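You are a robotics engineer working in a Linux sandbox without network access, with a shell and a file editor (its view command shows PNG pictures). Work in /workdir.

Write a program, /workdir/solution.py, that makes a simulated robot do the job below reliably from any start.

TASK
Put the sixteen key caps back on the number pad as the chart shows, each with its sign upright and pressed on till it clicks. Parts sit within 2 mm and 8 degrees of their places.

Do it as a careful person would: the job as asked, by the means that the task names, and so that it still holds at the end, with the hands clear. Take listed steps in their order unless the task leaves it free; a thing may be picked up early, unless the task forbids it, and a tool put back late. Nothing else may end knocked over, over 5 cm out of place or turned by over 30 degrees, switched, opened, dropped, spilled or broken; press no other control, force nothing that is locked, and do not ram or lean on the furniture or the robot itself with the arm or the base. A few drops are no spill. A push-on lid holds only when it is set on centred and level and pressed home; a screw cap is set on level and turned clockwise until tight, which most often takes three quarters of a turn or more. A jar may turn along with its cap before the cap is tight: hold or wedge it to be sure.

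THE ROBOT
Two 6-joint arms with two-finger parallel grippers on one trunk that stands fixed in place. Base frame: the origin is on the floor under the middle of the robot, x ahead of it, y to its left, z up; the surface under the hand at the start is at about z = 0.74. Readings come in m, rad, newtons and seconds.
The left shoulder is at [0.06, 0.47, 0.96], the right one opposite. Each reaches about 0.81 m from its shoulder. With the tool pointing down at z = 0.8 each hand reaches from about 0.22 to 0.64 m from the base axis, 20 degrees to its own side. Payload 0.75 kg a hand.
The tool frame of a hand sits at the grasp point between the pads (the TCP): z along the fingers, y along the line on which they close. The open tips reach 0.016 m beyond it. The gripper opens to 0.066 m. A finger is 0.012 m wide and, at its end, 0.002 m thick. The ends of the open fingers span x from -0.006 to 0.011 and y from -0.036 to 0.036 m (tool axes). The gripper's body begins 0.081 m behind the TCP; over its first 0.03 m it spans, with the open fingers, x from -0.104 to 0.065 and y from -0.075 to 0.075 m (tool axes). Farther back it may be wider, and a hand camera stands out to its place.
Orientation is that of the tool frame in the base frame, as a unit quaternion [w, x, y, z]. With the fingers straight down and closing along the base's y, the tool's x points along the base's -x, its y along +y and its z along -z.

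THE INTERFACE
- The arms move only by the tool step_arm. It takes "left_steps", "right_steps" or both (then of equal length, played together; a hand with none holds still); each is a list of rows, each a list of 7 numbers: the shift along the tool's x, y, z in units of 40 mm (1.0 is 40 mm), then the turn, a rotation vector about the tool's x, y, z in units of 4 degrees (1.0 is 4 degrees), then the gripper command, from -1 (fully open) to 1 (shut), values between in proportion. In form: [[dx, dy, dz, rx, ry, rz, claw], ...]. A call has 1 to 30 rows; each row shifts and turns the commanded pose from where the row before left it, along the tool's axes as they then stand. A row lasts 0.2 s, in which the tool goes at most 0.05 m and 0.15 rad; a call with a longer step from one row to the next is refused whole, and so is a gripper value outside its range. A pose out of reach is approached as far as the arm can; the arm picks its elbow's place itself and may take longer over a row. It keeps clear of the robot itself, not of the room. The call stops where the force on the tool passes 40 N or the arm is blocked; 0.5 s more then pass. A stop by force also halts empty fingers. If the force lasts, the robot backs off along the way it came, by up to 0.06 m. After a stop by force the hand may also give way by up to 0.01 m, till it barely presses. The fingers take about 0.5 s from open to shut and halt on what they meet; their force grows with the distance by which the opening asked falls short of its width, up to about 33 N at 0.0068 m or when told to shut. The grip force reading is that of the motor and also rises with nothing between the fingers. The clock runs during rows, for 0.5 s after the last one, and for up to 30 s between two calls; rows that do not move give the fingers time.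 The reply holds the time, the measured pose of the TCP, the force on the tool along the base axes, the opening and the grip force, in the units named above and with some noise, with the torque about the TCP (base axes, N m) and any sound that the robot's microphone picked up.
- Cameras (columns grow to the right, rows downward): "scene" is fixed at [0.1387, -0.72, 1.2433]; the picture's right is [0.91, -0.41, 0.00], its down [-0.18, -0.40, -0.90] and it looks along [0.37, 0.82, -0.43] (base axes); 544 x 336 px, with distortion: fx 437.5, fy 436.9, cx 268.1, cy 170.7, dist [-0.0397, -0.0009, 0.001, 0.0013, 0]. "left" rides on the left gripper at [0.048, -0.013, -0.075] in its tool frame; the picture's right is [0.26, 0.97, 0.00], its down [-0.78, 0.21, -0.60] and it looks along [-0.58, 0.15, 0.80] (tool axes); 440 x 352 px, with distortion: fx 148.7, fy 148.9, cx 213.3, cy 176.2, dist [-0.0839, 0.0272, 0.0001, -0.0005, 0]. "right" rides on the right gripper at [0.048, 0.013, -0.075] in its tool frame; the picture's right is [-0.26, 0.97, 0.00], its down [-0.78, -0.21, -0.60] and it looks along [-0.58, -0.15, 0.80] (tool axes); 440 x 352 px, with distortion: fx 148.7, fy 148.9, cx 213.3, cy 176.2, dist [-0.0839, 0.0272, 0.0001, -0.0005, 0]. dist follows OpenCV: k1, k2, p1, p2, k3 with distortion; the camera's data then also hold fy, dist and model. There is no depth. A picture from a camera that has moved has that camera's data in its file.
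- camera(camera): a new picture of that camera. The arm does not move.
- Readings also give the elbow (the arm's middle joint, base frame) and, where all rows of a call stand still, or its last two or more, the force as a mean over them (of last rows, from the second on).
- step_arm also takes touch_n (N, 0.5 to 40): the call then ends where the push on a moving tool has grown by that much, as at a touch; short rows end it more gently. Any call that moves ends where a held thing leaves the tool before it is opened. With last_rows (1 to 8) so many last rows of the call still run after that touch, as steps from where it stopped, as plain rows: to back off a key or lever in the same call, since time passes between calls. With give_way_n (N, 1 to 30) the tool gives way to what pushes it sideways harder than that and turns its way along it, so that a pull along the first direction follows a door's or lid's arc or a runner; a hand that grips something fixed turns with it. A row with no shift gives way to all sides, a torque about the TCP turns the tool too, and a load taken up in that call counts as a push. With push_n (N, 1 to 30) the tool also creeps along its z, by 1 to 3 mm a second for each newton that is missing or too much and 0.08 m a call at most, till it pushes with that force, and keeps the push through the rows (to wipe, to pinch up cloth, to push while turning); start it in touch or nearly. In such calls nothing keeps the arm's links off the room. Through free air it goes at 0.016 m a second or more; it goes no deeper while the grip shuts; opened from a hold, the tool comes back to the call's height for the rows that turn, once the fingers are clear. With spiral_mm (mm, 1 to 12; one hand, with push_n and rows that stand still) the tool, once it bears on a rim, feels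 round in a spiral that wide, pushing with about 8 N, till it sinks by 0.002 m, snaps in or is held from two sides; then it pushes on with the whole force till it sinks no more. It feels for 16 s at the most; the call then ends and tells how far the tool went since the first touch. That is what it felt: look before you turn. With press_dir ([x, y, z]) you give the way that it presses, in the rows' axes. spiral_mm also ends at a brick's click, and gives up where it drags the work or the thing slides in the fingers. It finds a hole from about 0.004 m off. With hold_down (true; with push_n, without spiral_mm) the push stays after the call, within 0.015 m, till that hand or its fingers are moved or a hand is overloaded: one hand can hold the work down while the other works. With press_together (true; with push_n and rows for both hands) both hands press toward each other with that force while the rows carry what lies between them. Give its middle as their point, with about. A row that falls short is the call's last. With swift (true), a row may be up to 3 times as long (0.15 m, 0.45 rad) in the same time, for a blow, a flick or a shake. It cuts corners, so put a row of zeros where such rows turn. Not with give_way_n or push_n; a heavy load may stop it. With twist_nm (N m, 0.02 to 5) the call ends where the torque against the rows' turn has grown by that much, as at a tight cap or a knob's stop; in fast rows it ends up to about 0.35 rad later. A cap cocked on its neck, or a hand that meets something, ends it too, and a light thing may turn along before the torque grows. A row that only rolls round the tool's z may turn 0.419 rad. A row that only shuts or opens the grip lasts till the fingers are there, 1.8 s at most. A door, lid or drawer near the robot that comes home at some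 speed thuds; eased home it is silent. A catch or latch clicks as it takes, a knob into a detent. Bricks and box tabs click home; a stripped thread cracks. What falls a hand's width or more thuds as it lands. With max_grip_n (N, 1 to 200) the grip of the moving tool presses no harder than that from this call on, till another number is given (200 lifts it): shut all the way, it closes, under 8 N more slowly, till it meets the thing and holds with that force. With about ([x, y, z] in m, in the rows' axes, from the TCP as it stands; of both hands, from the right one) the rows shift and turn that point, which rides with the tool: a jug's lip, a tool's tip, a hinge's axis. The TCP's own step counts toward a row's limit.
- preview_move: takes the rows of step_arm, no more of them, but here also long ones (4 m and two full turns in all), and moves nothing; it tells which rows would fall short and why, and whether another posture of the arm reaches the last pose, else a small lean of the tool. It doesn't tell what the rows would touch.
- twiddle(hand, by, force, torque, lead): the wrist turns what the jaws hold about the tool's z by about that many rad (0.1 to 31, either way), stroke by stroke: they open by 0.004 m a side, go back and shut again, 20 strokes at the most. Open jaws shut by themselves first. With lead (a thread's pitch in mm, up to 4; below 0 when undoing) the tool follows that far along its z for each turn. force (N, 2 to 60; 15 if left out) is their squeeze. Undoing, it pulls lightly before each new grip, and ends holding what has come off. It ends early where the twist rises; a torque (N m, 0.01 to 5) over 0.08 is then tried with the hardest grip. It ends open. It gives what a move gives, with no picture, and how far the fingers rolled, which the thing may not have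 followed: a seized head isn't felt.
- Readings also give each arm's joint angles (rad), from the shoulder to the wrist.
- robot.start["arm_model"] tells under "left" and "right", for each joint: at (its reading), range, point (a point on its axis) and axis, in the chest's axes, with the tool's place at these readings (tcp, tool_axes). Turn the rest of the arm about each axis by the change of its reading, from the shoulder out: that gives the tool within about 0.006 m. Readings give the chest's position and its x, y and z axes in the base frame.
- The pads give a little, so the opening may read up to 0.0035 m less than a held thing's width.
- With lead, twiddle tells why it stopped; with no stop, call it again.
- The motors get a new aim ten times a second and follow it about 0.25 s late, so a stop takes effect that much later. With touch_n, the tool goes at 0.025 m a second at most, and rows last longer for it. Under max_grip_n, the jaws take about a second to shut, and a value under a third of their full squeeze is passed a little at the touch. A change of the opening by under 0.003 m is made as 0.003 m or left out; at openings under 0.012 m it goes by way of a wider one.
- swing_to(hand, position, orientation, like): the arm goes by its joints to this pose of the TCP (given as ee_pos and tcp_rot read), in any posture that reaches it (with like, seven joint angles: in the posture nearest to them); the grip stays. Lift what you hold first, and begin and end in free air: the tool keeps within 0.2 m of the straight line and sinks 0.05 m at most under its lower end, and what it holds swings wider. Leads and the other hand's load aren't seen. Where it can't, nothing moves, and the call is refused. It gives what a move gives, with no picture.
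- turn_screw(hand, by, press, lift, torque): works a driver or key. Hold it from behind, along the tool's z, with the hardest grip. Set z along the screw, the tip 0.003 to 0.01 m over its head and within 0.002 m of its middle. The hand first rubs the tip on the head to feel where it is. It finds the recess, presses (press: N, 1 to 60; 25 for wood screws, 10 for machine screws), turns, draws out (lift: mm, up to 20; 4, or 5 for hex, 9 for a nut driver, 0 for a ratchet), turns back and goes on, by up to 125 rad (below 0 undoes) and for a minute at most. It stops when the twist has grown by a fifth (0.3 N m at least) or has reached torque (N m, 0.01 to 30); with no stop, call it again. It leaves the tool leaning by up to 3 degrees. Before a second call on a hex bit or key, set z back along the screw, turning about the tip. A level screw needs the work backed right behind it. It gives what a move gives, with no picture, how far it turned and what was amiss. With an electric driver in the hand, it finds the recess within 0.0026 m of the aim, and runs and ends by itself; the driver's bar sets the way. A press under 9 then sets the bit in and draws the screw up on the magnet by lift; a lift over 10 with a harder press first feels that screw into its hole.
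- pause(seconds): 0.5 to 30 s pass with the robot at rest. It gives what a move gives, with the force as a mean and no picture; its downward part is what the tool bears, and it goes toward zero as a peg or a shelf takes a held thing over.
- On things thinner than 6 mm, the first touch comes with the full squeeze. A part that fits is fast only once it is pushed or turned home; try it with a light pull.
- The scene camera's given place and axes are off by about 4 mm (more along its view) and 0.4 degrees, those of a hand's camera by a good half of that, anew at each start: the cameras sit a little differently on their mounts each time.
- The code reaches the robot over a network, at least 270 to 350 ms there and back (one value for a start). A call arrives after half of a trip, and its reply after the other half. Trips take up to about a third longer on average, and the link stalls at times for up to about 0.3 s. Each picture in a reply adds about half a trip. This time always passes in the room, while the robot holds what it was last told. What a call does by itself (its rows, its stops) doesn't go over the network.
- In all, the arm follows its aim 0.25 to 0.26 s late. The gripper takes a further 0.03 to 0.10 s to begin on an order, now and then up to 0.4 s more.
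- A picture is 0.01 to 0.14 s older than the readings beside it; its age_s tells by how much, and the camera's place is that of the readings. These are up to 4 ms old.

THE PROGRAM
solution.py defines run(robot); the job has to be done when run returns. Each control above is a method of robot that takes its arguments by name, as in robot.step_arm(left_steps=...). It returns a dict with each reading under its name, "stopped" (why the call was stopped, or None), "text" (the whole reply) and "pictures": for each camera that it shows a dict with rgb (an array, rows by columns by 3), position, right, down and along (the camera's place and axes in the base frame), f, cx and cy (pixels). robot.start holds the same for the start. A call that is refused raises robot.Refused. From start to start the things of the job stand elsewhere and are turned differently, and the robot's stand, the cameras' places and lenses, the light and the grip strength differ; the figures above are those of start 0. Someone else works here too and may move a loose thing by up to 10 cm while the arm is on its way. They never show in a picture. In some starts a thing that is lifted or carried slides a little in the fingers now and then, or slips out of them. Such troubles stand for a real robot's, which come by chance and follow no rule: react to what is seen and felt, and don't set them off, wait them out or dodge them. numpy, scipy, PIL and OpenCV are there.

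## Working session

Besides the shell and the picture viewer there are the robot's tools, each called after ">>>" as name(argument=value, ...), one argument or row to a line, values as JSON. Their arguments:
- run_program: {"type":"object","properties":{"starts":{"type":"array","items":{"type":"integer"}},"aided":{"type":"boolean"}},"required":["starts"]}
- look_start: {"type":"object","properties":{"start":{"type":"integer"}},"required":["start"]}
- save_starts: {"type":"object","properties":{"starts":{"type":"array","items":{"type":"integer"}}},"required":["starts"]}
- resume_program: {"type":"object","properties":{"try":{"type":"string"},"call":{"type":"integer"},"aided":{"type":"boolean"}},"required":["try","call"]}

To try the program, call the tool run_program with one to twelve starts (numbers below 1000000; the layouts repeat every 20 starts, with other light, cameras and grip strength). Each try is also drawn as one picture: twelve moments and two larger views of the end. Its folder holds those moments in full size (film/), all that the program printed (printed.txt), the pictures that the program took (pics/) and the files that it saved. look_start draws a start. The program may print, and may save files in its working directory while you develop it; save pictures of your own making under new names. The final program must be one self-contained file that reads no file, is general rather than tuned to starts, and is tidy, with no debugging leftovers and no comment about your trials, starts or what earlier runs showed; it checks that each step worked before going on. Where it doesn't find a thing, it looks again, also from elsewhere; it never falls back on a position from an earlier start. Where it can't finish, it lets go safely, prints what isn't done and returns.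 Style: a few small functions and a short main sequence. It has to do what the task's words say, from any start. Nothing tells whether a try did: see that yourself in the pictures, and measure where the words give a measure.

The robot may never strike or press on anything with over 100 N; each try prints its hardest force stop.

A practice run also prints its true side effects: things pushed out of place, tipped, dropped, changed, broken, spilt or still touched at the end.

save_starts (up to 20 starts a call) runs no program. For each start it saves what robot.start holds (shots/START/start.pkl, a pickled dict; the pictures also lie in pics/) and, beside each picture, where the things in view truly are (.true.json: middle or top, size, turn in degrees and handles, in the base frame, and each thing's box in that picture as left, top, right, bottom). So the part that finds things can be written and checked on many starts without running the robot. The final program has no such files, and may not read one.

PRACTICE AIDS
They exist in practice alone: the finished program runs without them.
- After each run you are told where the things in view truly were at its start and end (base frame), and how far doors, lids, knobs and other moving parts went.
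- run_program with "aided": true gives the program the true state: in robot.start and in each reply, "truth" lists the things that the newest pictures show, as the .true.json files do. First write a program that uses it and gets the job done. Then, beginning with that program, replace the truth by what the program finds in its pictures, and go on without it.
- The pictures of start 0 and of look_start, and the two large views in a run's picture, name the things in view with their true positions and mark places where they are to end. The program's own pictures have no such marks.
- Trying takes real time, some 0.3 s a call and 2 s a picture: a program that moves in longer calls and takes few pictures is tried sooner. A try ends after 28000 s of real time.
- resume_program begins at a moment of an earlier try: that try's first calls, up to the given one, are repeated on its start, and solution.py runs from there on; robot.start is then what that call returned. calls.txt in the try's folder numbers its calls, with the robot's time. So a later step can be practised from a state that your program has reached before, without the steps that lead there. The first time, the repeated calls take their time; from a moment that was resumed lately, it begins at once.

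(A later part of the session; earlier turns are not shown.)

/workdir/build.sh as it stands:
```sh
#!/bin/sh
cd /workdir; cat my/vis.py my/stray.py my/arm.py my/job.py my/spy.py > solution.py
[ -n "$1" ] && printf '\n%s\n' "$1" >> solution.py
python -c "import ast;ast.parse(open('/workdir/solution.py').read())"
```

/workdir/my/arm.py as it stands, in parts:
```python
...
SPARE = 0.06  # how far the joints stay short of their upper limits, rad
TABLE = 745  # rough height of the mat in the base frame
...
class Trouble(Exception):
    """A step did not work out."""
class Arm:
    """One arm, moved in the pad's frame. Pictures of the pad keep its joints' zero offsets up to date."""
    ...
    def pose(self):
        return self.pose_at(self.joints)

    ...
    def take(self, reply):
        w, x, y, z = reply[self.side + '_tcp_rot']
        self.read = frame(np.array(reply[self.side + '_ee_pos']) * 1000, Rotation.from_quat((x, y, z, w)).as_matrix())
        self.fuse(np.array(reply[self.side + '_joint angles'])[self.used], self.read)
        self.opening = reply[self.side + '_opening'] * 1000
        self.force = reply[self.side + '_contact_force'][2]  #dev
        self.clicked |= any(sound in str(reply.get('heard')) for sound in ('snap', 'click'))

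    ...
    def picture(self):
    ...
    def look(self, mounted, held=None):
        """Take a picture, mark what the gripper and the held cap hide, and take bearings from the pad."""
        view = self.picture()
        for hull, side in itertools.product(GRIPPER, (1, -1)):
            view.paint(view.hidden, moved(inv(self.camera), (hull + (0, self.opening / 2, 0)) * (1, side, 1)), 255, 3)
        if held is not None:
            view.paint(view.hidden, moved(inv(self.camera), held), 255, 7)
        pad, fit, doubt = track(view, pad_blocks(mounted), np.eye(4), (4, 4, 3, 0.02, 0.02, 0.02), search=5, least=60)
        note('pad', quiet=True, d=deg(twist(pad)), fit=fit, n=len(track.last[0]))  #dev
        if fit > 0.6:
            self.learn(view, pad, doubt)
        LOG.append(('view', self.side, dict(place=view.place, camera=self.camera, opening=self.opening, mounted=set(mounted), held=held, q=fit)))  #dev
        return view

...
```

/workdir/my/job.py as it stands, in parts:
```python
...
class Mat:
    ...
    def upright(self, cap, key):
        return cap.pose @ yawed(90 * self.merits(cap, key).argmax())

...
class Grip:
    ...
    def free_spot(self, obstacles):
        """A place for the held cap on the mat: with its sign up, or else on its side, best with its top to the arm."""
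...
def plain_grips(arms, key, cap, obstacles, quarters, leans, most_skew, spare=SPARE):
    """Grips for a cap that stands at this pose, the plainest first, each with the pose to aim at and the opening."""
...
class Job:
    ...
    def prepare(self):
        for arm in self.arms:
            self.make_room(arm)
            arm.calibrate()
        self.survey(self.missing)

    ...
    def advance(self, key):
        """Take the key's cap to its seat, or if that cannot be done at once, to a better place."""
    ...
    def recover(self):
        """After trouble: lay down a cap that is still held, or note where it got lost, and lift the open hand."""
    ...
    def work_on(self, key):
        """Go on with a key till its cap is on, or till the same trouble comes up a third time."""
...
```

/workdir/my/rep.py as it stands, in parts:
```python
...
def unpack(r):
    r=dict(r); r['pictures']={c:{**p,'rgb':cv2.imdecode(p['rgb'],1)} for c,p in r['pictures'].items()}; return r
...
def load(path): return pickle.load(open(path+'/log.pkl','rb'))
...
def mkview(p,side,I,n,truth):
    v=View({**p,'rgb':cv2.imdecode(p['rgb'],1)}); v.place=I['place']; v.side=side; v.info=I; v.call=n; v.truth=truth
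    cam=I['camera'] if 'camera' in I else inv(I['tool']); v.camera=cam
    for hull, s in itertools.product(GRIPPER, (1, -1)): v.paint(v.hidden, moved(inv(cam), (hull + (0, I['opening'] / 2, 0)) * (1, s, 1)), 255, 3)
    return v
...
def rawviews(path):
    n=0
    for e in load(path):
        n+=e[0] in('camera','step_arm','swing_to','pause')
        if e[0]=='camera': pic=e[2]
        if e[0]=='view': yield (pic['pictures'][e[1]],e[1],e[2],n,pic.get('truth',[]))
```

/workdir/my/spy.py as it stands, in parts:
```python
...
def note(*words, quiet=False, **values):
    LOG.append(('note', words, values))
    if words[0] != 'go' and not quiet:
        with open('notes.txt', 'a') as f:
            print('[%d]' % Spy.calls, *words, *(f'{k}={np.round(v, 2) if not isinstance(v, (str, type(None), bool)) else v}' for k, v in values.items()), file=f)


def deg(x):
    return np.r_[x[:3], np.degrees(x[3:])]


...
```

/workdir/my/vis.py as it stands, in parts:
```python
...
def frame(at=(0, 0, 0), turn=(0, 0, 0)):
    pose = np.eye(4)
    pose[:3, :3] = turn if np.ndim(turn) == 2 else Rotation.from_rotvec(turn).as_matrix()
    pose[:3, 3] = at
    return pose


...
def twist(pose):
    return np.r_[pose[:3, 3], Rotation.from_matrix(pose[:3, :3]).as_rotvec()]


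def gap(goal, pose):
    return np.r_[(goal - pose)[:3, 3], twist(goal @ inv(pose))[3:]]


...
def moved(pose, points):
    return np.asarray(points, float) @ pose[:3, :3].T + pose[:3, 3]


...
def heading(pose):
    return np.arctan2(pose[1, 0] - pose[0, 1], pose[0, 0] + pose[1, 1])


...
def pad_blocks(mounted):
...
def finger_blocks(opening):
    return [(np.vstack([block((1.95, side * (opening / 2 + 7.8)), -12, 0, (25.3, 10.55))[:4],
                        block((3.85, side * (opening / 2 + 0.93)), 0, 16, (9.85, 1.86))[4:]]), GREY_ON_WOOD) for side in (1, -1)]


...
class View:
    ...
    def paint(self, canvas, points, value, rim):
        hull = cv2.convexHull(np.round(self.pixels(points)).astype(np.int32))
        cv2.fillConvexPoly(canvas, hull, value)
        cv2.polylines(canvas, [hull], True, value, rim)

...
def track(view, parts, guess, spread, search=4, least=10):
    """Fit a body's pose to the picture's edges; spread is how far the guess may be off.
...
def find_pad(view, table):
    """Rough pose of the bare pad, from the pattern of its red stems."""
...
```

View /workdir/my/a.png

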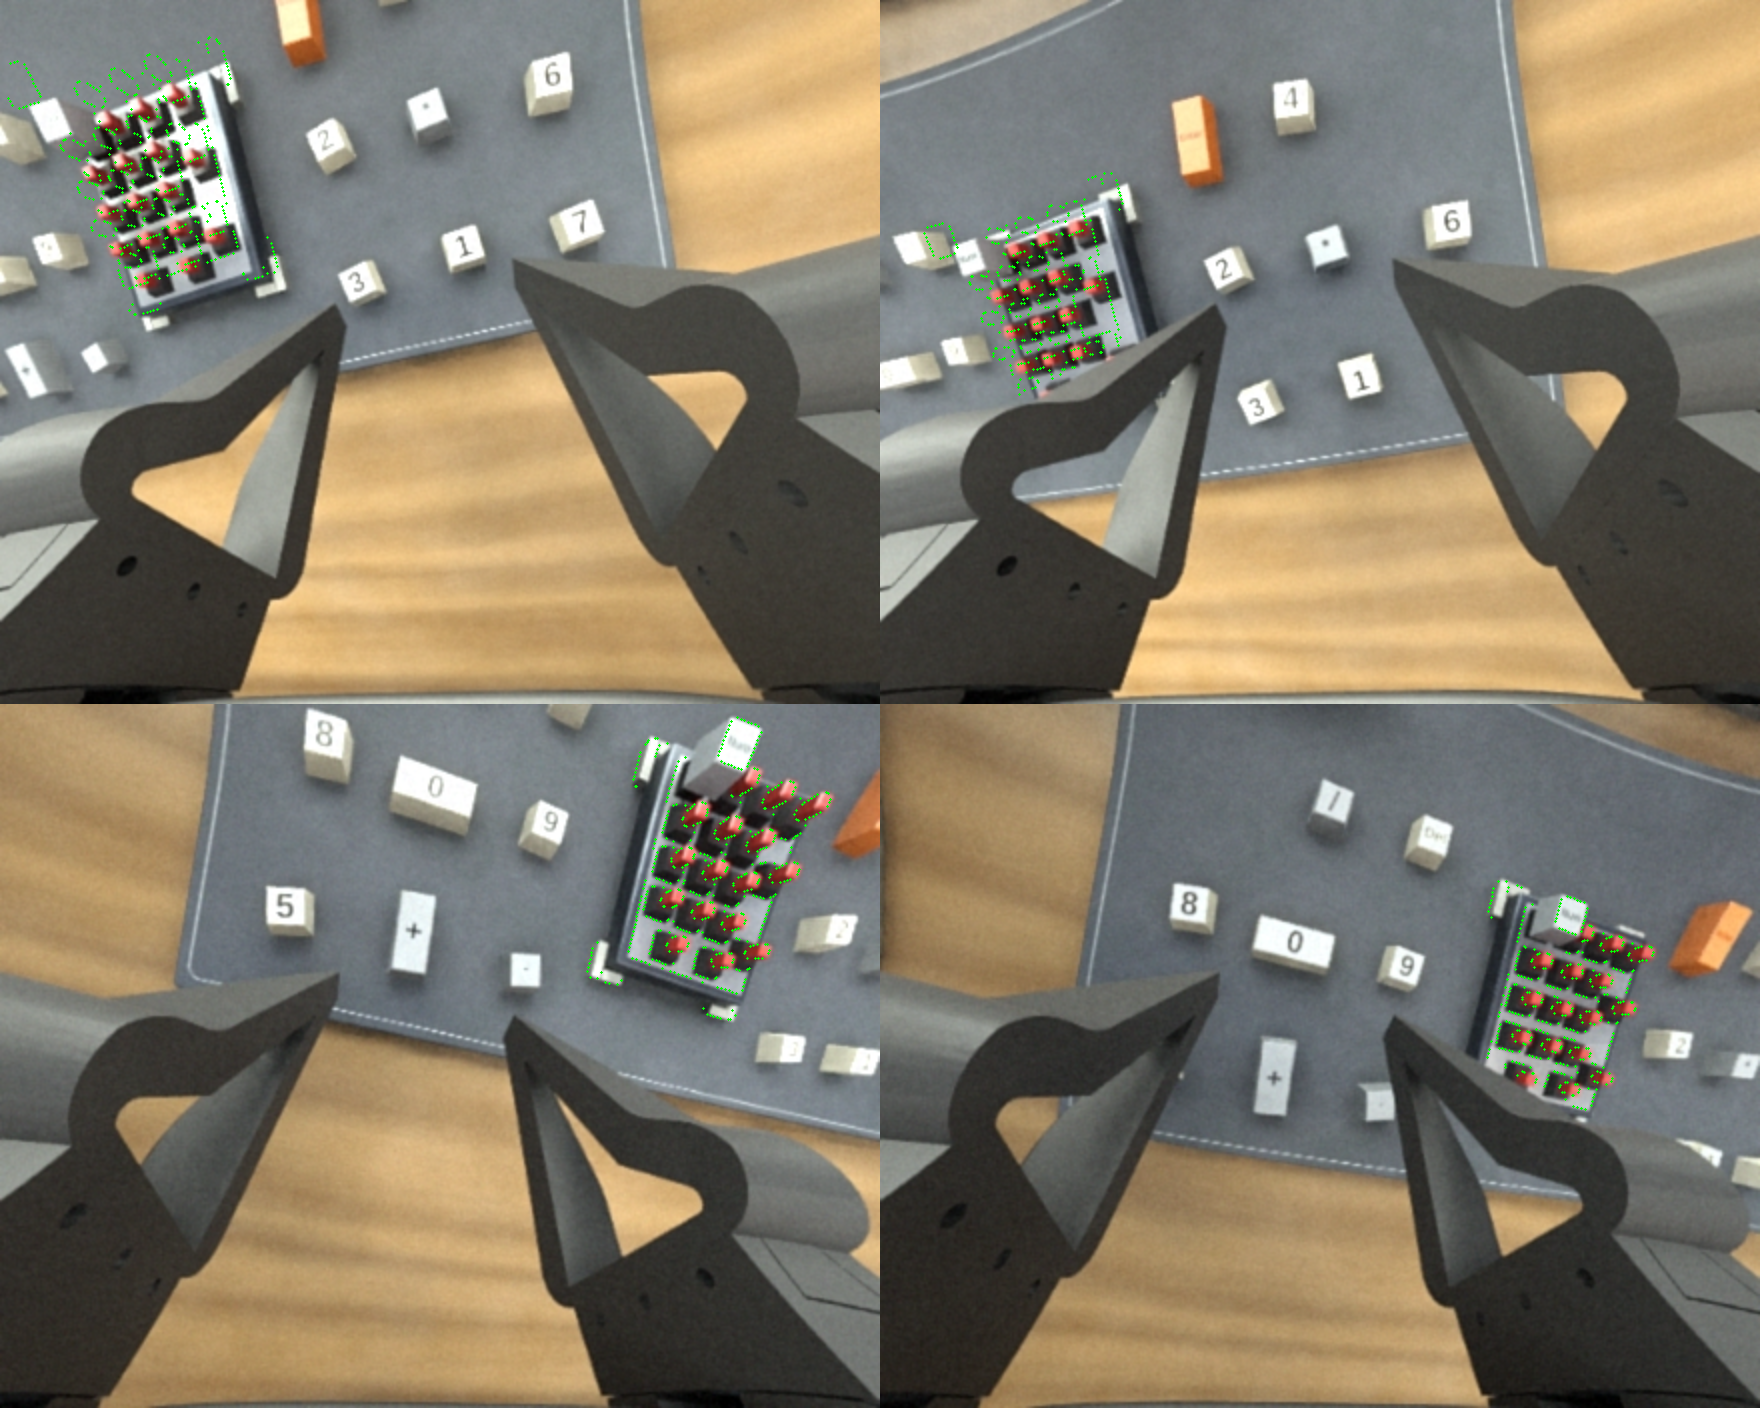

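```bash
cd /workdir/my; cat > t47.py <<'E'
from rep import *
import glob
for path in sys.argv[1:]:
    L=load(path)
    class R(Fake):
        Refused=Exception
    rob=R(L[0][2])
    for side in ('right','left'):
        arm=Arm(rob,side)
        last=None
        for e in L[1:]:
            if e[0] in('swing_to','step_arm'): arm.take(e[2])
            if e[0]=='camera' and side in e[2]['pictures']:
                rob.camera=lambda camera: unpack(e[2])
                view=arm.picture()
                guesses = [arm.pose @ frame((-0.6 * depth, 0, depth)) for depth in (0, -3, 3, -6, 6)]
                fits = [track(view, finger_blocks(arm.opening), guess, (3, 3, 3, 0.003, 0.003, 0.003), search=8) for guess in guesses]
                tool, fit, _ = max(fits, key=lambda found: found[1])
                arm.camera=inv(tool)@view.place; view.place=arm.pose@arm.camera
                pad=find_pad(view,TABLE)
                if pad is None: print(path,side,'none'); break
                s=f'{path[-12:]} {side:5} {np.round(deg(twist(pad)),1)}'
                for i in range(3):
                    pad,fit,doubt=track(view, pad_blocks({'Num'}), pad, (10, 10, 8, 0.05, 0.05, 0.05), search=6 if i==0 else 1)
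                    s+=f' -> {np.round(deg(twist(pad)),1)} {fit:.2f}'
                print(s)
                break
E
python t47.py ../runs/030_start*
```

```text
/030_start22 right [516.7 -45.5 746.7   2.    0.6  -0.1] -> [516.4 -45.7 747.9   1.    1.4  -0.2] 0.92 -> [516.5 -45.7 747.8   1.1   1.4  -0.1] 0.92 -> [516.5 -45.7 747.8   1.1   1.4  -0.1] 0.91
/030_start22 left  [513.9 -67.6 757.2  -0.1  -2.2  -3.9] -> [515.  -69.  756.3  -0.2  -2.2  -3.8] 0.92 -> [514.9 -68.9 756.5  -0.2  -2.2  -3.9] 0.91 -> [515.  -68.9 756.4  -0.2  -2.2  -3.9] 0.91
/030_start32 right [517.3 -25.2 754.9  -0.7  -1.9   6.1] -> [517.  -25.3 757.2  -0.8  -1.9   6.1] 0.89 -> [517.  -25.3 757.2  -0.8  -1.8   6.1] 0.89 -> [517.  -25.3 757.2  -0.8  -1.9   6.1] 0.89
/030_start32 left  [518.  -20.8 729.4  -1.4   5.    5.3] -> [518.8 -21.4 729.6  -1.8   5.    5.3] 0.99 -> [518.9 -21.5 729.5  -1.8   4.9   5.3] 0.99 -> [518.8 -21.5 729.6  -1.8   4.9   5.3] 0.99
/030_start33 right [513.7 -45.3 745.7   0.7   0.8   0.9] -> [513.7 -45.3 746.3   0.6   1.2   1. ] 0.96 -> [513.7 -45.3 746.4   0.6   1.2   1. ] 0.95 -> [513.7 -45.3 746.3   0.6   1.2   1. ] 0.96
/030_start33 left  [517.  -34.7 739.1  -2.4   3.2   4.5] -> [518.5 -35.9 737.9  -2.9   3.3   4.4] 0.97 -> [518.5 -35.8 738.   -2.9   3.4   4.4] 0.97 -> [518.6 -35.9 737.8  -2.9   3.3   4.5] 0.98
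/030_start34 right [517.8 -50.7 745.7   2.7   1.2  -0.5] -> [519.  -51.3 745.8   0.5   0.5  -0.7] 0.95 -> [519.1 -51.3 745.7   0.5   0.4  -0.7] 0.95 -> [519.1 -51.3 745.8   0.5   0.4  -0.7] 0.95
/030_start34 left  [524.5 -65.4 763.4  -1.3  -3.5  -1. ] -> [525.5 -66.5 763.8  -1.2  -3.5  -0.8] 0.95 -> [525.6 -66.6 763.7  -1.2  -3.6  -0.8] 0.94 -> [525.7 -66.7 763.5  -1.3  -3.6  -0.8] 0.95
/030_start35 right [509.6 -33.5 748.7   3.7   0.4  -0. ] -> [510.3 -33.4 748.6   3.1   1.   -0. ] 0.95 -> [510.2 -33.4 748.6   3.1   1.   -0. ] 0.95 -> [510.2 -33.4 748.6   3.1   1.   -0. ] 0.96
/030_start35 left  [524.7 -43.5 752.3  -3.6   0.3   5.4] -> [526.2 -44.9 751.9  -4.2   0.6   5.3] 0.92 -> [526.3 -44.9 751.8  -4.2   0.5   5.4] 0.93 -> [526.3 -44.9 751.8  -4.2   0.5   5.4] 0.92
/030_start36 right [528.4 -45.4 753.6  -2.1  -2.1   3.2] -> [529.6 -45.1 754.7  -2.1  -2.8   3.2] 0.90 -> [529.6 -45.1 754.8  -2.1  -2.8   3.2] 0.89 -> [529.6 -45.1 754.7  -2.1  -2.8   3.2] 0.89
/030_start36 left  [522.3 -48.5 748.    0.3  -1.2  -1.3] -> [524.6 -50.7 746.9   0.3  -1.3  -1.2] 0.98 -> [524.7 -50.7 746.8   0.3  -1.3  -1.2] 0.98 -> [524.8 -50.8 746.7   0.2  -1.4  -1.2] 0.98
/030_start37 right [524.4 -59.6 746.2  -1.7   0.7   0.1] -> [525.5 -59.5 747.9  -1.6  -0.4  -0.1] 0.84 -> [525.5 -59.5 747.8  -1.6  -0.4  -0.1] 0.84 -> [525.4 -59.5 747.9  -1.6  -0.4  -0.1] 0.83
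/030_start37 left  [509.9 -40.4 735.3   0.1   3.   -0.4] -> [511.3 -41.9 734.8  -0.3   3.2  -0.2] 0.97 -> [511.3 -42.  734.8  -0.3   3.2  -0.2] 0.96 -> [511.2 -41.9 735.   -0.3   3.3  -0.3] 0.97
/030_start38 right [516.7 -38.5 749.2   0.6  -0.6   2.6] -> [517.  -38.7 750.1   0.2   0.    2.6] 0.86 -> [516.9 -38.7 750.2   0.2  -0.    2.6] 0.87 -> [516.9 -38.7 750.2   0.1   0.1   2.6] 0.86
/030_start38 left  [520.6 -41.5 746.1  -1.4   1.3   2.5] -> [522.3 -42.9 745.5  -1.8   1.    2.5] 0.94 -> [522.2 -42.8 745.6  -1.7   1.    2.5] 0.94 -> [522.2 -42.9 745.6  -1.8   0.9   2.5] 0.95
/030_start39 right [526.1 -58.4 750.6   0.4  -1.6  -3.1] -> [525.3 -58.4 752.7   0.5  -1.1  -3. ] 0.89 -> [525.2 -58.4 752.8   0.5  -1.1  -3. ] 0.89 -> [525.3 -58.4 752.7   0.6  -1.1  -3. ] 0.90
/030_start39 left  [516.8 -57.  754.3  -4.4   0.9   1.9] -> [518.2 -58.1 753.9  -4.2   0.4   2.1] 0.98 -> [518.2 -58.1 753.9  -4.2   0.4   2.1] 0.98 -> [518.2 -58.  753.9  -4.1   0.4   2.1] 0.98
/030_start40 right [520.  -61.5 741.3   1.1   2.4   0.1] -> [521.1 -62.2 742.7  -1.    1.6  -0.3] 0.90 -> [521.1 -62.3 742.7  -1.1   1.7  -0.3] 0.89 -> [521.1 -62.2 742.7  -1.1   1.6  -0.3] 0.89
/030_start40 left  [512.1 -65.6 755.6  -1.5  -1.6  -3.2] -> [514.2 -67.7 754.6  -1.1  -2.   -3. ] 0.95 -> [514.2 -67.7 754.6  -1.1  -2.   -3. ] 0.95 -> [514.2 -67.6 754.6  -1.1  -2.   -3. ] 0.95
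/030_start41 right [521.2 -53.4 747.8   0.4   1.5   0.4] -> [522.2 -53.7 748.5  -1.    0.3   0.2] 0.95 -> [522.2 -53.8 748.5  -1.    0.3   0.2] 0.96 -> [522.2 -53.8 748.6  -1.    0.3   0.2] 0.96
/030_start41 left  [517.3 -38.2 742.   -1.4   2.5   2.7] -> [518.8 -39.3 741.5  -1.9   2.3   2.6] 0.96 -> [518.8 -39.3 741.4  -2.    2.2   2.6] 0.97 -> [518.9 -39.3 741.4  -1.9   2.2   2.6] 0.97
/030_start42 right [516.1 -47.2 745.7   1.    0.9  -0.5] -> [516.6 -47.1 746.3   1.3   0.7  -0.4] 0.88 -> [516.5 -47.1 746.4   1.4   0.8  -0.3] 0.87 -> [516.4 -47.1 746.5   1.3   0.8  -0.3] 0.87
/030_start42 left  [513.7 -68.3 756.    0.   -1.9  -4. ] -> [514.7 -69.4 756.   -0.4  -2.3  -3.8] 0.95 -> [514.7 -69.4 756.   -0.4  -2.3  -3.8] 0.95 -> [514.7 -69.4 756.1  -0.4  -2.2  -3.9] 0.95
```

```bash
cd /workdir/my; ls ../runs | tail -50 | tr '\n' ' '; cat > t48.py <<'E'
from rep import *
import time
tot=0; t5=t14=0; lows=[]
for path in sys.argv[1:]:
    for p,side,I,n,truth in rawviews(path):
        v=mkview(p,side,I,n,truth)
        if I['held'] is not None: v.paint(v.hidden, moved(inv(v.camera), I['held']), 255, 7)
        t=time.time(); a=track(v,pad_blocks(I['mounted']),np.eye(4),(4,4,3,.02,.02,.02),search=5,least=60); t5+=time.time()-t
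        t=time.time(); b=track(v,pad_blocks(I['mounted']),np.eye(4),(4,4,3,.02,.02,.02),search=14,least=60); t14+=time.time()-t
        tot+=1; lows.append(a[1])
        if norm(gap(a[0],b[0])[:3])>1 : print(path[-12:],n,side,len(I['mounted']),np.round(deg(twist(a[0])),1),round(a[1],2),np.round(deg(twist(b[0])),1),round(b[1],2))
print(tot,t5/tot,t14/tot,np.histogram(lows,[0,.01,.3,.5,.6,.7,.8,.9,1.01])[0])
E
python t48.py ../runs/028_start* ../runs/027_start* ../runs/030_start*
```

```text
015_start18 015_start19 015_start20 015_start9 016_start15 017_start15 018_start15 019_start15 020_start15 021_start15 022_start15 023_start18 024_start18 025_start1 025_start2 026_start3 026_start4 026_start5 026_start6 026_start7 026_start8 027_start21 027_start22 027_start23 027_start24 027_start25 027_start26 027_start27 027_start28 028_start21 028_start27 028_start28 028_start29 028_start30 028_start31 029_start21 029_start22 029_start23 030_start22 030_start32 030_start33 030_start34 030_start35 030_start36 030_start37 030_start38 030_start39 030_start40 030_start41 030_start42 /028_start27 13 right 1 [ 5.4  3.  -0.3  0.7  0.2  0.1] 0.28 [9.6 1.9 0.8 0.2 0.1 0.2] 0.89
/030_start32 9 right 1 [-4.2 -4.3 -0.2 -0.8 -1.4 -0. ] 0.2 [-10.5  -2.6  -3.   -0.7  -0.2   0.2] 0.85
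/030_start32 11 right 1 [-9.8 -6.8  1.   0.4  0.2  0.1] 0.42 [-8.9 -8.3 -2.4 -0.9 -0.5  0.2] 0.95
1616 0.13334713463145909 0.1765925280823566 [ 70   2   1   0  17 106 561 859]
```

```bash
cd /workdir/my; sed -i 's/(4, 4, 3, 0.02, 0.02, 0.02), search=5, least=60)/(4, 4, 3, 0.02, 0.02, 0.02), search=14, least=60)/' arm.py; grep -n "search=14" arm.py; cat exp1.py; echo ----; cat exp3.py; cat ../runs/030_start36/printed.txt
```

```text
241:        pad, fit, doubt = track(view, pad_blocks(mounted), np.eye(4), (4, 4, 3, 0.02, 0.02, 0.02), search=14, least=60)

def main(robot):
    job = Job(robot)
    job.prepare()
    arm = job.arms[1]
    job.make_room(arm)
    arm.go(raised(arm.pose, HIGH))
    for x in (60, 70, 80, 85, 90, 95, 100):
        goal = leaning((x, 50, 25), 37, -24)
        try:
            q = arm.joints_for(goal, POSTURE)
            arm.go(raised(goal, 45), goal)
            note('limit', x, want=q * 1000, aim=arm.aim * 1000, got=arm.joints * 1000, miss=gap(goal, arm.pose)[:3])
            arm.swing(arm.ahead(q, np.sign(q - arm.joints)))
            note('swing', x, want=q * 1000, aim=arm.aim * 1000, got=arm.joints * 1000, miss=gap(goal, arm.pose)[:3])
            arm.swing(q + (0, 0.02, 0, 0, 0, 0)) if x >= 85 else None
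            note('swing+', x, want=q * 1000, aim=arm.aim * 1000, got=arm.joints * 1000, miss=gap(goal, arm.pose)[:3])
        except Trouble as e:
            note('limit', x, str(e))
    arm.go(leaning((40, 100, 60), 30))
    normal = Job.plan
    for key, skew in (('/', -24), ('Del', -24), ('0', -24), ('Enter', 24), ('4', 24), ('9', -16), ('*', 24), ('8', -24)):
        def forced(self, key, cap):
            pose, obstacles = self.mat.upright(cap, key), self.obstacles(cap)
            for grip, aimed, opening in plain_grips(self.arms, key, pose, obstacles, [0], [37], 24, short=7):
                if abs(np.degrees(heading(aimed) - heading(pose)) - skew) < 1:
                    return grip, aimed, opening, grip.free_spot(obstacles)
            raise Trouble('no forced grip')
        Job.plan = forced
        try:
            job.advance(key)
        except Trouble as e:
            note('TROUBLE', key, str(e))
            job.recover()
        Job.plan = normal
        job.work_on(key)
----


def setup(robot, arm):
    view = View(robot.start['pictures'][arm.side])
    view.layers[DARK] = -view.rgb[..., 0] - view.rgb[..., 1]
    arm.tool, q = track(view, finger_blocks(arm.opening), arm.mount, (3, 3, 3, .003, .003, .003), 8)
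    note('fingers', d=deg(twist(inv(arm.mount) @ arm.tool)), q=q)
    arm.swing(leaning((440, -90 if arm.side == 'right' else 40, 890), 30))
    view = arm.look()
    pad = find_pad(view, TABLE)
    pad, q = track(view, pad_blocks({'Num'}), pad, (10, 10, 8, .05, .05, .05), 6)
    w = twist(view.place @ pad)
    arm.pad = frame(w[:3], (0, 0, w[5]))
    arm.learn(view, pad)
    keep(arm, view, q)


def keep(arm, view, q):
    LOG.append(('view', arm.side, dict(place=view.place, tool=arm.tool, opening=arm.opening, q=q)))


def see_pad(arm, view, mounted={'Num'}):
    pad, q = track(view, pad_blocks(mounted), inv(view.place), (4, 4, 3, .02, .02, .02), 5)
    n = len(track.last[0])
    LOG.append(('note', ('pad',), dict(d=deg(twist(view.place @ pad)), q=q, n=n)))
    if q > 0.7 and n > 150:
        arm.learn(view, pad)
    keep(arm, view, q)


def main(robot):
    left, right = Arm(robot, 'left'), Arm(robot, 'right')
    left.go(frame((0, 150, 0)) @ left.pose)
    setup(robot, right)
    right.claw = 1 - 34 / 33
    for at in ((-70, -30, 55), (-85, -140, 30), (-20, -140, 30), (45, -115, 30), (62, -140, 14), (-3, -197, 14), (-63, -144, 14), (-67, -92, 14)):
        right.go(leaning(at, 30)); see_pad(right, right.look())
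    right.go(leaning((-80, -150, 90), 30), leaning((-160, -250, 150), 30))
    setup(robot, left)
    left.claw = 1 - 34 / 33
    for at in ((-85, 60, 55), (-85, 140, 30), (-20, 140, 30), (35, 125, 30), (55, 125, 14), (0, 193, 14), (0, 92, 14), (-68, 88, 14)):
        left.go(leaning(at, 36)); see_pad(left, left.look())
    left.go(leaning((-85, 140, 80), 36))
f1.0 p0.9 f1.0 p0.98 p0.87 p0.89 p0.89 p0.95
16 16 low [(0.46, '-'), (0.51, 'Del'), (0.82, '4')] turned []
real 43 cpu 7
```

```bash
cd /workdir; cat > my/exp4.py <<'E'

def main(robot):
    job = Job(robot)
    job.prepare()
    normal = Job.plan
    for key, skew in (('/', -24), ('*', 24), ('-', 16), ('8', -24), ('9', -16), ('4', 24), ('Enter', 24), ('0', -24), ('Del', -24)):
        def forced(self, key, cap):
            pose, obstacles = self.mat.upright(cap, key), self.obstacles(cap)
            for grip, aimed, opening in plain_grips(self.arms, key, pose, obstacles, [0], [37], 24, SPARE / 2):
                if abs(np.degrees(heading(aimed) - heading(pose)) - skew) < 1:
                    return grip, aimed, opening, grip.free_spot(obstacles)
            raise Trouble('no forced grip')
        Job.plan = forced
        try:
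            job.advance(key)
        except Trouble as e:
            note('TROUBLE', key, str(e))
            job.recover()
        Job.plan = normal
        job.work_on(key)
E
./build.sh "$(cat my/exp4.py)"
```

```text
(no output)
```

>>> run_program(
  starts=[32,36],
)

```text
start 32: the program ran to its end; ended at 637 s after 327 calls; force stops 0; side effects: none; picture: runs/031_start32/film.png
truly, at the start (base frame, m): key cap middle [0.582, 0.093, 0.753], turned -94.0 degrees; key cap middle [0.52, -0.192, 0.753], turned -85.0 degrees; key cap middle [0.452, 0.038, 0.753], turned -77.0 degrees; key cap middle [0.455, 0.092, 0.753], turned -85.0 degrees; key cap middle [0.454, -0.247, 0.753], turned -81.0 degrees; key cap middle [0.522, 0.143, 0.753], turned -85.0 degrees; key cap middle [0.521, 0.042, 0.753], turned -93.0 degrees; key cap middle [0.587, -0.191, 0.753], turned -100.0 degrees; key cap middle [0.452, 0.145, 0.753], turned -79.0 degrees; key cap middle [0.517, -0.247, 0.753], turned -94.0 degrees; key cap middle [0.457, -0.194, 0.753], turned -86.0 degrees; key cap middle [0.523, -0.142, 0.753], turned -79.0 degrees; key cap middle [0.453, -0.141, 0.753], turned -80.0 degrees; key cap middle [0.518, 0.096, 0.753], turned -90.0 degrees; key cap middle [0.584, 0.043, 0.753], turned -91.0 degrees; key cap middle [0.586, -0.142, 0.753], turned -96.0 degrees
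truly, at the end (base frame, m): key cap middle [0.558, -0.04, 0.773], turned -90.0 degrees; key cap middle [0.558, -0.059, 0.773], turned -90.0 degrees; key cap middle [0.558, -0.078, 0.773], turned -90.0 degrees; key cap middle [0.456, 0.092, 0.753], turned -85.0 degrees; key cap middle [0.455, -0.246, 0.753], turned -81.0 degrees; key cap middle [0.539, -0.04, 0.773], turned -90.0 degrees; key cap middle [0.539, -0.059, 0.773], turned -90.0 degrees; key cap middle [0.52, -0.021, 0.773], turned -87.0 degrees; key cap middle [0.453, 0.146, 0.753], turned -79.0 degrees; key cap middle [0.518, -0.246, 0.753], turned -94.0 degrees; key cap middle [0.457, -0.193, 0.753], turned -86.0 degrees; key cap middle [0.523, -0.141, 0.753], turned -79.0 degrees; key cap middle [0.454, -0.14, 0.753], turned -80.0 degrees; key cap middle [0.482, -0.031, 0.773], turned 90.0 degrees; key cap middle [0.482, -0.059, 0.773], turned -88.0 degrees; key cap middle [0.492, -0.078, 0.773], turned -90.0 degrees
real 907 cpu 42

start 36: the program ran to its end; ended at 575 s after 318 calls; force stops 0; side effects: none; picture: runs/031_start36/film.png
truly, at the start (base frame, m): key cap middle [0.582, 0.093, 0.753], turned -94.0 degrees; key cap middle [0.52, -0.192, 0.753], turned -85.0 degrees; key cap middle [0.452, 0.038, 0.753], turned -77.0 degrees; key cap middle [0.455, 0.092, 0.753], turned -85.0 degrees; key cap middle [0.454, -0.247, 0.753], turned -81.0 degrees; key cap middle [0.522, 0.143, 0.753], turned -85.0 degrees; key cap middle [0.521, 0.042, 0.753], turned -93.0 degrees; key cap middle [0.587, -0.191, 0.753], turned -100.0 degrees; key cap middle [0.452, 0.145, 0.753], turned -79.0 degrees; key cap middle [0.517, -0.247, 0.753], turned -94.0 degrees;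 key cap middle [0.457, -0.194, 0.753], turned -86.0 degrees; key cap middle [0.523, -0.142, 0.753], turned -79.0 degrees; key cap middle [0.453, -0.141, 0.753], turned -80.0 degrees; key cap middle [0.518, 0.096, 0.753], turned -90.0 degrees; key cap middle [0.584, 0.043, 0.753], turned -91.0 degrees; key cap middle [0.586, -0.142, 0.753], turned -96.0 degrees
truly, at the end (base frame, m): key cap middle [0.545, -0.047, 0.774], turned -85.0 degrees; key cap middle [0.546, -0.066, 0.774], turned -84.0 degrees; key cap middle [0.548, -0.085, 0.774], turned -86.0 degrees; key cap middle [0.443, 0.084, 0.753], turned -84.0 degrees; key cap middle [0.447, -0.254, 0.753], turned -80.0 degrees; key cap middle [0.526, -0.048, 0.775], turned -86.0 degrees; key cap middle [0.527, -0.067, 0.775], turned -86.0 degrees; key cap middle [0.505, -0.031, 0.775], turned -85.0 degrees; key cap middle [0.439, 0.138, 0.753], turned -78.0 degrees; key cap middle [0.51, -0.253, 0.753], turned -93.0 degrees; key cap middle [0.448, -0.201, 0.753], turned -85.0 degrees; key cap middle [0.505, -0.119, 0.753], turned -86.0 degrees; key cap middle [0.444, -0.148, 0.753], turned -79.0 degrees; key cap middle [0.468, -0.043, 0.777], turned -86.0 degrees; key cap middle [0.47, -0.072, 0.777], turned -86.0 degrees; key cap middle [0.481, -0.09, 0.777], turned -86.0 degrees
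real 832 cpu 46
```

```bash
cd /workdir; cut -c1-230 runs/031_start32/notes.txt; cat runs/031_start32/printed.txt
```

```text
[3] fingers d=[ 1.32 -0.18  0.03  0.14 -0.02 -0.23] fit=0.96
[3] pad w=[516.97 -25.31 757.25  -0.77  -1.86   6.1 ] fit=0.89
[6] fingers d=[ 0.39  0.07 -0.19  0.07 -0.02 -0.08] fit=0.99
[6] pad w=[518.71 -20.97 730.27  -1.85   5.02   5.25] fit=0.97
[9] survey -100 -130 2 * 6 1 3 5
[11] survey -35 -140 2 * 6 1 3 Enter 4 7
[14] survey -100 130 2 * 6 1 3 Enter 4 8 9 0 + 5 - 13
[16] survey -35 140 2 * 6 1 3 Enter 4 8 9 0 + 5 - Del / 15
[19] survey 30 -110 2 * 6 1 3 Enter 4 8 9 0 + 5 - Del / 15
[22] survey 30 120 2 * 6 1 3 Enter 4 8 9 0 + 5 - Del / 16
[25] survey -140 -40 2 * 6 1 3 Enter 4 8 9 0 + 5 - Del / 16
[28] survey -140 60 2 * 6 1 3 Enter 4 8 9 0 + 5 - Del / 16
[31] survey 20 0 2 * 6 1 3 Enter 4 8 9 0 + 5 - Del / 16
[33] survey -140 -210 2 * 6 1 3 Enter 4 8 9 0 + 5 - Del / 7 17
[36] forget at=[ -2.05 145.97] fit=0.06
[36] cap / d=[-0.45 -0.28  0.    0.    0.    0.2 ] at=[ 62.06 142.4   10.     0.     0.    -3.16] fit=1.0 score=[0.98 0.15 0.98 0.15] arm=left spot=[-85.  25.  10.   0.   0.   0.]
[38] shut opening=16.4 before=[-1.   -1.64 -0.03] tip=[-0.58 -1.38  0.12] width=18.0
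[40] down at=[ 0.94 -0.73 -1.01 -0.1  -0.16  0.08] F=6.2 opening=16.4
[47] cap / d=[ 0.31 -0.18  0.    0.    0.    0.14] at=[-83.19  24.64  10.     0.     0.    -3.56] fit=0.92 score=[0.97 0.15 0.97 0.15] arm=right spot=None
[48] touch tip=[-84.47  26.03  -0.6 ] F=7.6
[56] shut opening=14.7 before=[-0.13 -0.84 -0.63] tip=[-0.36 -1.39 -0.18] width=18.0
[58] held ahead=-0.89 score=0.9100000262260437 opening=14.7
[61] held ahead=-0.11 score=0.8899999856948853 opening=14.0
[62] land / at=[-0.5   0.9  32.51] F=1.7
[64] pressed / at=[-1.11 -0.85 29.49] F=-0.6 clicked=True
[68] seated / d=[-0.24 -0.05 -0.    0.03  0.04  0.66] fit=1.0 score=[0.98 0.13 0.98 0.13]
[68] TROUBLE * no forced grip
[70] cap * d=[ 0.52  0.37  0.    0.    0.   -0.33] at=[   0.52 -141.48   10.      0.      0.      4.66] fit=0.92 score=[0.98 0.64 0.27 0.63] arm=right spot=None
[71] touch tip=[  -0.55 -140.39    0.21] F=3.8
[76] shut opening=14.7 before=[-0.11 -1.1  -0.68] tip=[-0.21 -0.85 -0.39] width=18.0
[78] held ahead=-0.44 score=0.9599999785423279 opening=14.7
[81] held ahead=0.0 score=0.9200000166893005 opening=14.0
[82] land * at=[-0.18 -0.19 32.07] F=4.0
[84] pressed * at=[-0.65 -0.26 29.5 ] F=-1.5 clicked=True
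[88] seated * d=[-0.25 -0.01 -0.    0.04  0.04 -0.03] fit=1.0 score=[0.97 0.58 0.24 0.64]
[90] cap - d=[ 0.29  1.16  0.    0.    0.   -0.  ] at=[-67.03  88.57  10.     0.     0.    13.34] fit=0.89 score=[0.84 0.76 0.71 0.76] arm=right spot=[-85.  25.  10.   0.   0.   0.]
[92] shut opening=16.1 before=[-1.46  1.26 -0.22] tip=[-1.61  1.27 -0.59] width=18.0
[94] down at=[ 2.06 -0.9  -0.8   0.17 -0.26 -0.13] F=2.4 opening=16.1
[100] cap - d=[ 0.27 -0.15  0.    0.    0.   -0.45] at=[-82.34  24.78  10.     0.     0.    -2.41] fit=0.92 score=[0.87 0.81 0.78 0.8 ] arm=right spot=None
[101] touch tip=[-84.26  25.94  -0.24] F=6.8
[107] shut opening=15.7 before=[ 0.02  0.5  -0.09] tip=[ 0.25 -0.75 -1.86] width=18.0
[110] shut opening=14.7 before=[ 0.16  0.29 -0.29] tip=[0.66 0.71 0.4 ] width=18.0
[112] held ahead=0.89 score=0.7400000095367432 opening=14.7
[115] held ahead=0.11 score=0.550000011920929 opening=14.3
[116] land - at=[-0.51 -0.2  31.72] F=1.7
[118] pressed - at=[ 0.44  0.5  28.89] F=0.0 clicked=True
[122] seated - d=[-0.05 -0.02 -0.    0.01  0.03  0.04] fit=1.0 score=[0.88 0.74 0.73 0.83]
[125] cap 8 d=[-0.4  -0.    0.    0.    0.    0.61] at=[  2.41 193.63  10.     0.     0.     5.61] fit=1.0 score=[0.96 0.39 0.91 0.4 ] arm=left spot=[-85.  25.  10.   0.   0.   0.]
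[128] shut opening=16.1 before=[-0.39 -0.68 -0.24] tip=[ 0.61 -0.37  0.57] width=18.0
[130] down at=[ 0.76 -0.2  -0.   -0.2  -0.04  0.17] F=4.0 opening=16.1
[137] cap 8 d=[ 0.37  0.03  0.    0.    0.   -0.21] at=[-86.    25.46  10.     0.     0.    -0.74] fit=0.82 score=[0.95 0.38 0.91 0.39] arm=right spot=None
[138] touch tip=[-86.67  26.3   -0.14] F=5.9
[141] shut opening=14.7 before=[-0.5   1.49  0.32] tip=[-0.43  1.38  0.46] width=18.0
[143] held ahead=0.11 score=0.8999999761581421 opening=14.7
[146] held ahead=-0.11 score=0.8799999952316284 opening=14.0
[147] land 8 at=[-1.05  1.44 33.41] F=3.9
[149] pressed 8 at=[-0.4  -0.07 29.55] F=-1.1 clicked=True
[153] seated 8 d=[-0.02  0.03  0.03  0.03  0.02 -0.39] fit=1.0 score=[0.96 0.36 0.88 0.36]
[156] cap 9 d=[-0.03 -0.18  0.    0.    0.   -0.18] at=[ 1.3  92.45 10.    0.    0.   -3.41] fit=1.0 score=[0.96 0.34 0.79 0.33] arm=left spot=[-85.  25.  10.   0.   0.   0.]
[159] shut opening=16.4 before=[-0.18 -0.05 -1.31] tip=[ 0.57 -0.61 -0.31] width=18.0
[161] down at=[-0.3  -0.22 -0.45 -0.2   0.   -0.04] F=6.4 opening=16.4
[168] cap 9 d=[ 0.35 -0.29  0.    0.    0.    0.19] at=[-84.35  25.18  10.     0.     0.     4.5 ] fit=1.0 score=[0.96 0.32 0.78 0.33] arm=right spot=None
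[169] touch tip=[-85.01  27.95   0.  ] F=5.9
[171] shut opening=14.7 before=[-1.17 -0.    0.36] tip=[-0.67  0.85  0.64] width=18.0
[173] held ahead=0.67 score=0.9300000071525574 opening=14.7
[176] held ahead=-0.11 score=0.9100000262260437 opening=14.0
[177] land 9 at=[-0.4   1.41 33.17] F=0.5
[179] pressed 9 at=[-0.39 -0.51 29.37] F=-0.4 clicked=True
[183] seated 9 d=[-0.05 -0.11  0.02  0.01 -0.   -0.43] fit=1.0 score=[0.97 0.28 0.75 0.24]
[185] cap 4 d=[ 0.04  0.14  0.    0.    0.   -0.14] at=[  66.94 -140.28   10.      0.      0.     -9.72] fit=1.0 score=[0.92 0.51 0.35 0.41] arm=right spot=[-85.  25.  10.   0.   0.   0.]
[187] shut opening=16.1 before=[ 1.22  0.99 -0.01] tip=[2.71 0.75 0.85] width=18.0
[189] down at=[ 0.92 -0.1  -2.37  0.25 -0.01 -0.17] F=2.7 opening=16.1
[195] cap 4 d=[ 0.22 -0.23  0.    0.    0.   -0.4 ] at=[-84.01  24.67  10.     0.     0.    -4.24] fit=0.95 score=[0.95 0.51 0.38 0.47] arm=right spot=None
[196] touch tip=[-85.38  25.55  -0.39] F=10.8
[200] shut opening=15.4 before=[ 0.17 -0.82 -0.52] tip=[-0.22 -1.32 -1.01] width=18.0
[202] held ahead=0.11 score=0.8999999761581421 opening=15.4
[205] held ahead=-0.11 score=0.8899999856948853 opening=14.3
[206] land 4 at=[-0.11  0.32 32.01] F=1.5
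[208] pressed 4 at=[ 0.11 -0.15 29.02] F=-0.5 clicked=True
[212] seated 4 d=[ 0.1  -0.05  0.03  0.03  0.    2.37] fit=1.0 score=[0.94 0.52 0.42 0.45]
[214] cap Enter d=[-1.2  -0.04  0.    0.    0.   -0.19] at=[ 65.62 -91.59  10.     0.     0.    -6.55] fit=0.98 score=[ 0.96 -1.    0.89 -1.  ] arm=right spot=[-85.  -0.  10.   0.   0.   0.]
[216] shut opening=16.4 before=[ 0.09  0.34 -0.64] tip=[ 0.87  0.59 -0.17] width=18.0
[218] down at=[ 1.55 -0.16 -0.84  0.25 -0.28 -0.16] F=3.4 opening=16.4
[224] cap Enter d=[0.15 0.02 0.   0.   0.   0.02] at=[-80.27  -0.25  10.     0.     0.    -5.1 ] fit=0.93 score=[ 0.95 -1.    0.85 -1.  ] arm=right spot=None
[225] touch tip=[-81.17   1.7    0.71] F=6.5
[228] shut opening=14.7 before=[-0.1   1.21  0.14] tip=[0.54 2.17 0.46] width=18.0
[230] held ahead=0.22 score=0.7900000214576721 opening=14.7
[233] held ahead=-0.11 score=0.7799999713897705 opening=14.0
[234] land Enter at=[-0.4   1.09 33.21] F=3.0
[236] pressed Enter at=[-0.65 -0.38 29.75] F=-0.6 clicked=True
[240] seated Enter d=[-0.15  0.08  0.01  0.05  0.13 -0.07] fit=0.91 score=[ 0.96 -1.    0.84 -1.  ]
[243] cap 0 d=[-0.14  0.92  0.    0.    0.    0.57] at=[ 23.98 132.37  10.     0.     0.    12.03] fit=1.0 score=[ 0.95 -1.    0.95 -1.  ] arm=left spot=[-85.  25.  10.   0.   0.   0.]
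[249] shut opening=0.0 before=[-0.39  0.82 -0.58] tip=[ 0.08  0.13 -0.51] width=37.05
[249] TROUBLE 0 the fingers do not hold the cap
[263] cap 0 d=[-0.1  -0.13  0.    0.    0.    0.2 ] at=[ 55.52 127.18  10.     0.     0.   -85.49] fit=0.9 score=[-1.    0.96 -1.    0.96] arm=left spot=[-85.  25.  10.  -0.  -0.   0.]
[265] shut opening=35.3 before=[-0.43  1.19 -1.77] tip=[ 0.36  2.01 -2.54] width=37.05
[270] shut opening=34.7 before=[-0.62 -0.32 -0.8 ] tip=[ 0.54  0.57 -0.19] width=37.05
[274] down at=[-0.57  0.54  0.79  0.21 -0.28 -0.42] F=6.0 opening=34.7
[281] cap 0 d=[-0.01 -0.28  0.    0.    0.   -0.4 ] at=[-85.99  25.38  10.     0.     0.    -0.34] fit=0.88 score=[ 0.92 -1.    0.92 -1.  ] arm=right spot=None
[282] touch tip=[-86.53  28.26   0.29] F=4.9
[285] shut opening=33.3 before=[ 0.86 -0.1   0.65] tip=[ 1.32 -0.18  0.63] width=37.05
[287] held ahead=-0.22 score=0.9200000166893005 opening=33.3
[290] held ahead=-0.11 score=0.9399999976158142 opening=32.5
[291] land 0 at=[ 0.09  0.18 31.44] F=3.1
[293] pressed 0 at=[ 0.64  0.94 30.12] F=-0.7 clicked=True
[297] seated 0 d=[-0.04 -0.07  0.07  0.04 -0.02  0.08] fit=1.0 score=[ 0.95 -1.    0.95 -1.  ]
[300] cap Del d=[-0.42 -0.37  0.    0.    0.    0.33] at=[63.87 93.01 10.    0.    0.   -1.32] fit=1.0 score=[0.89 0.04 0.71 0.02] arm=left spot=[-85.  25.  10.   0.   0.   0.]
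[303] shut opening=16.1 before=[-0.79  0.42 -1.66] tip=[-0.53  0.49 -1.16] width=18.0
[305] down at=[ 1.02 -0.12  0.52 -0.18 -0.27 -0.03] F=5.1 opening=16.1
[312] cap Del d=[ 0.23 -0.02  0.    0.    0.    0.09] at=[-78.4   25.53  10.     0.     0.    -0.43] fit=0.88 score=[0.87 0.02 0.64 0.02] arm=right spot=None
[313] touch tip=[-79.28  26.61   0.09] F=7.0
[315] shut opening=14.3 before=[-0.37 -0.68  0.63] tip=[-1.1  -1.12  1.  ] width=18.0
[317] held ahead=0.11 score=0.7799999713897705 opening=14.3
[320] held ahead=0.0 score=0.7400000095367432 opening=13.6
[321] land Del at=[ 0.16  0.8  33.02] F=2.2
[323] pressed Del at=[-0.89  0.13 29.81] F=-0.2 clicked=True
[327] seated Del d=[-0.09 -0.02  0.02  0.02 -0.03  1.58] fit=1.0 score=[ 0.91 -0.    0.68  0.  ]
real 907 cpu 42
```

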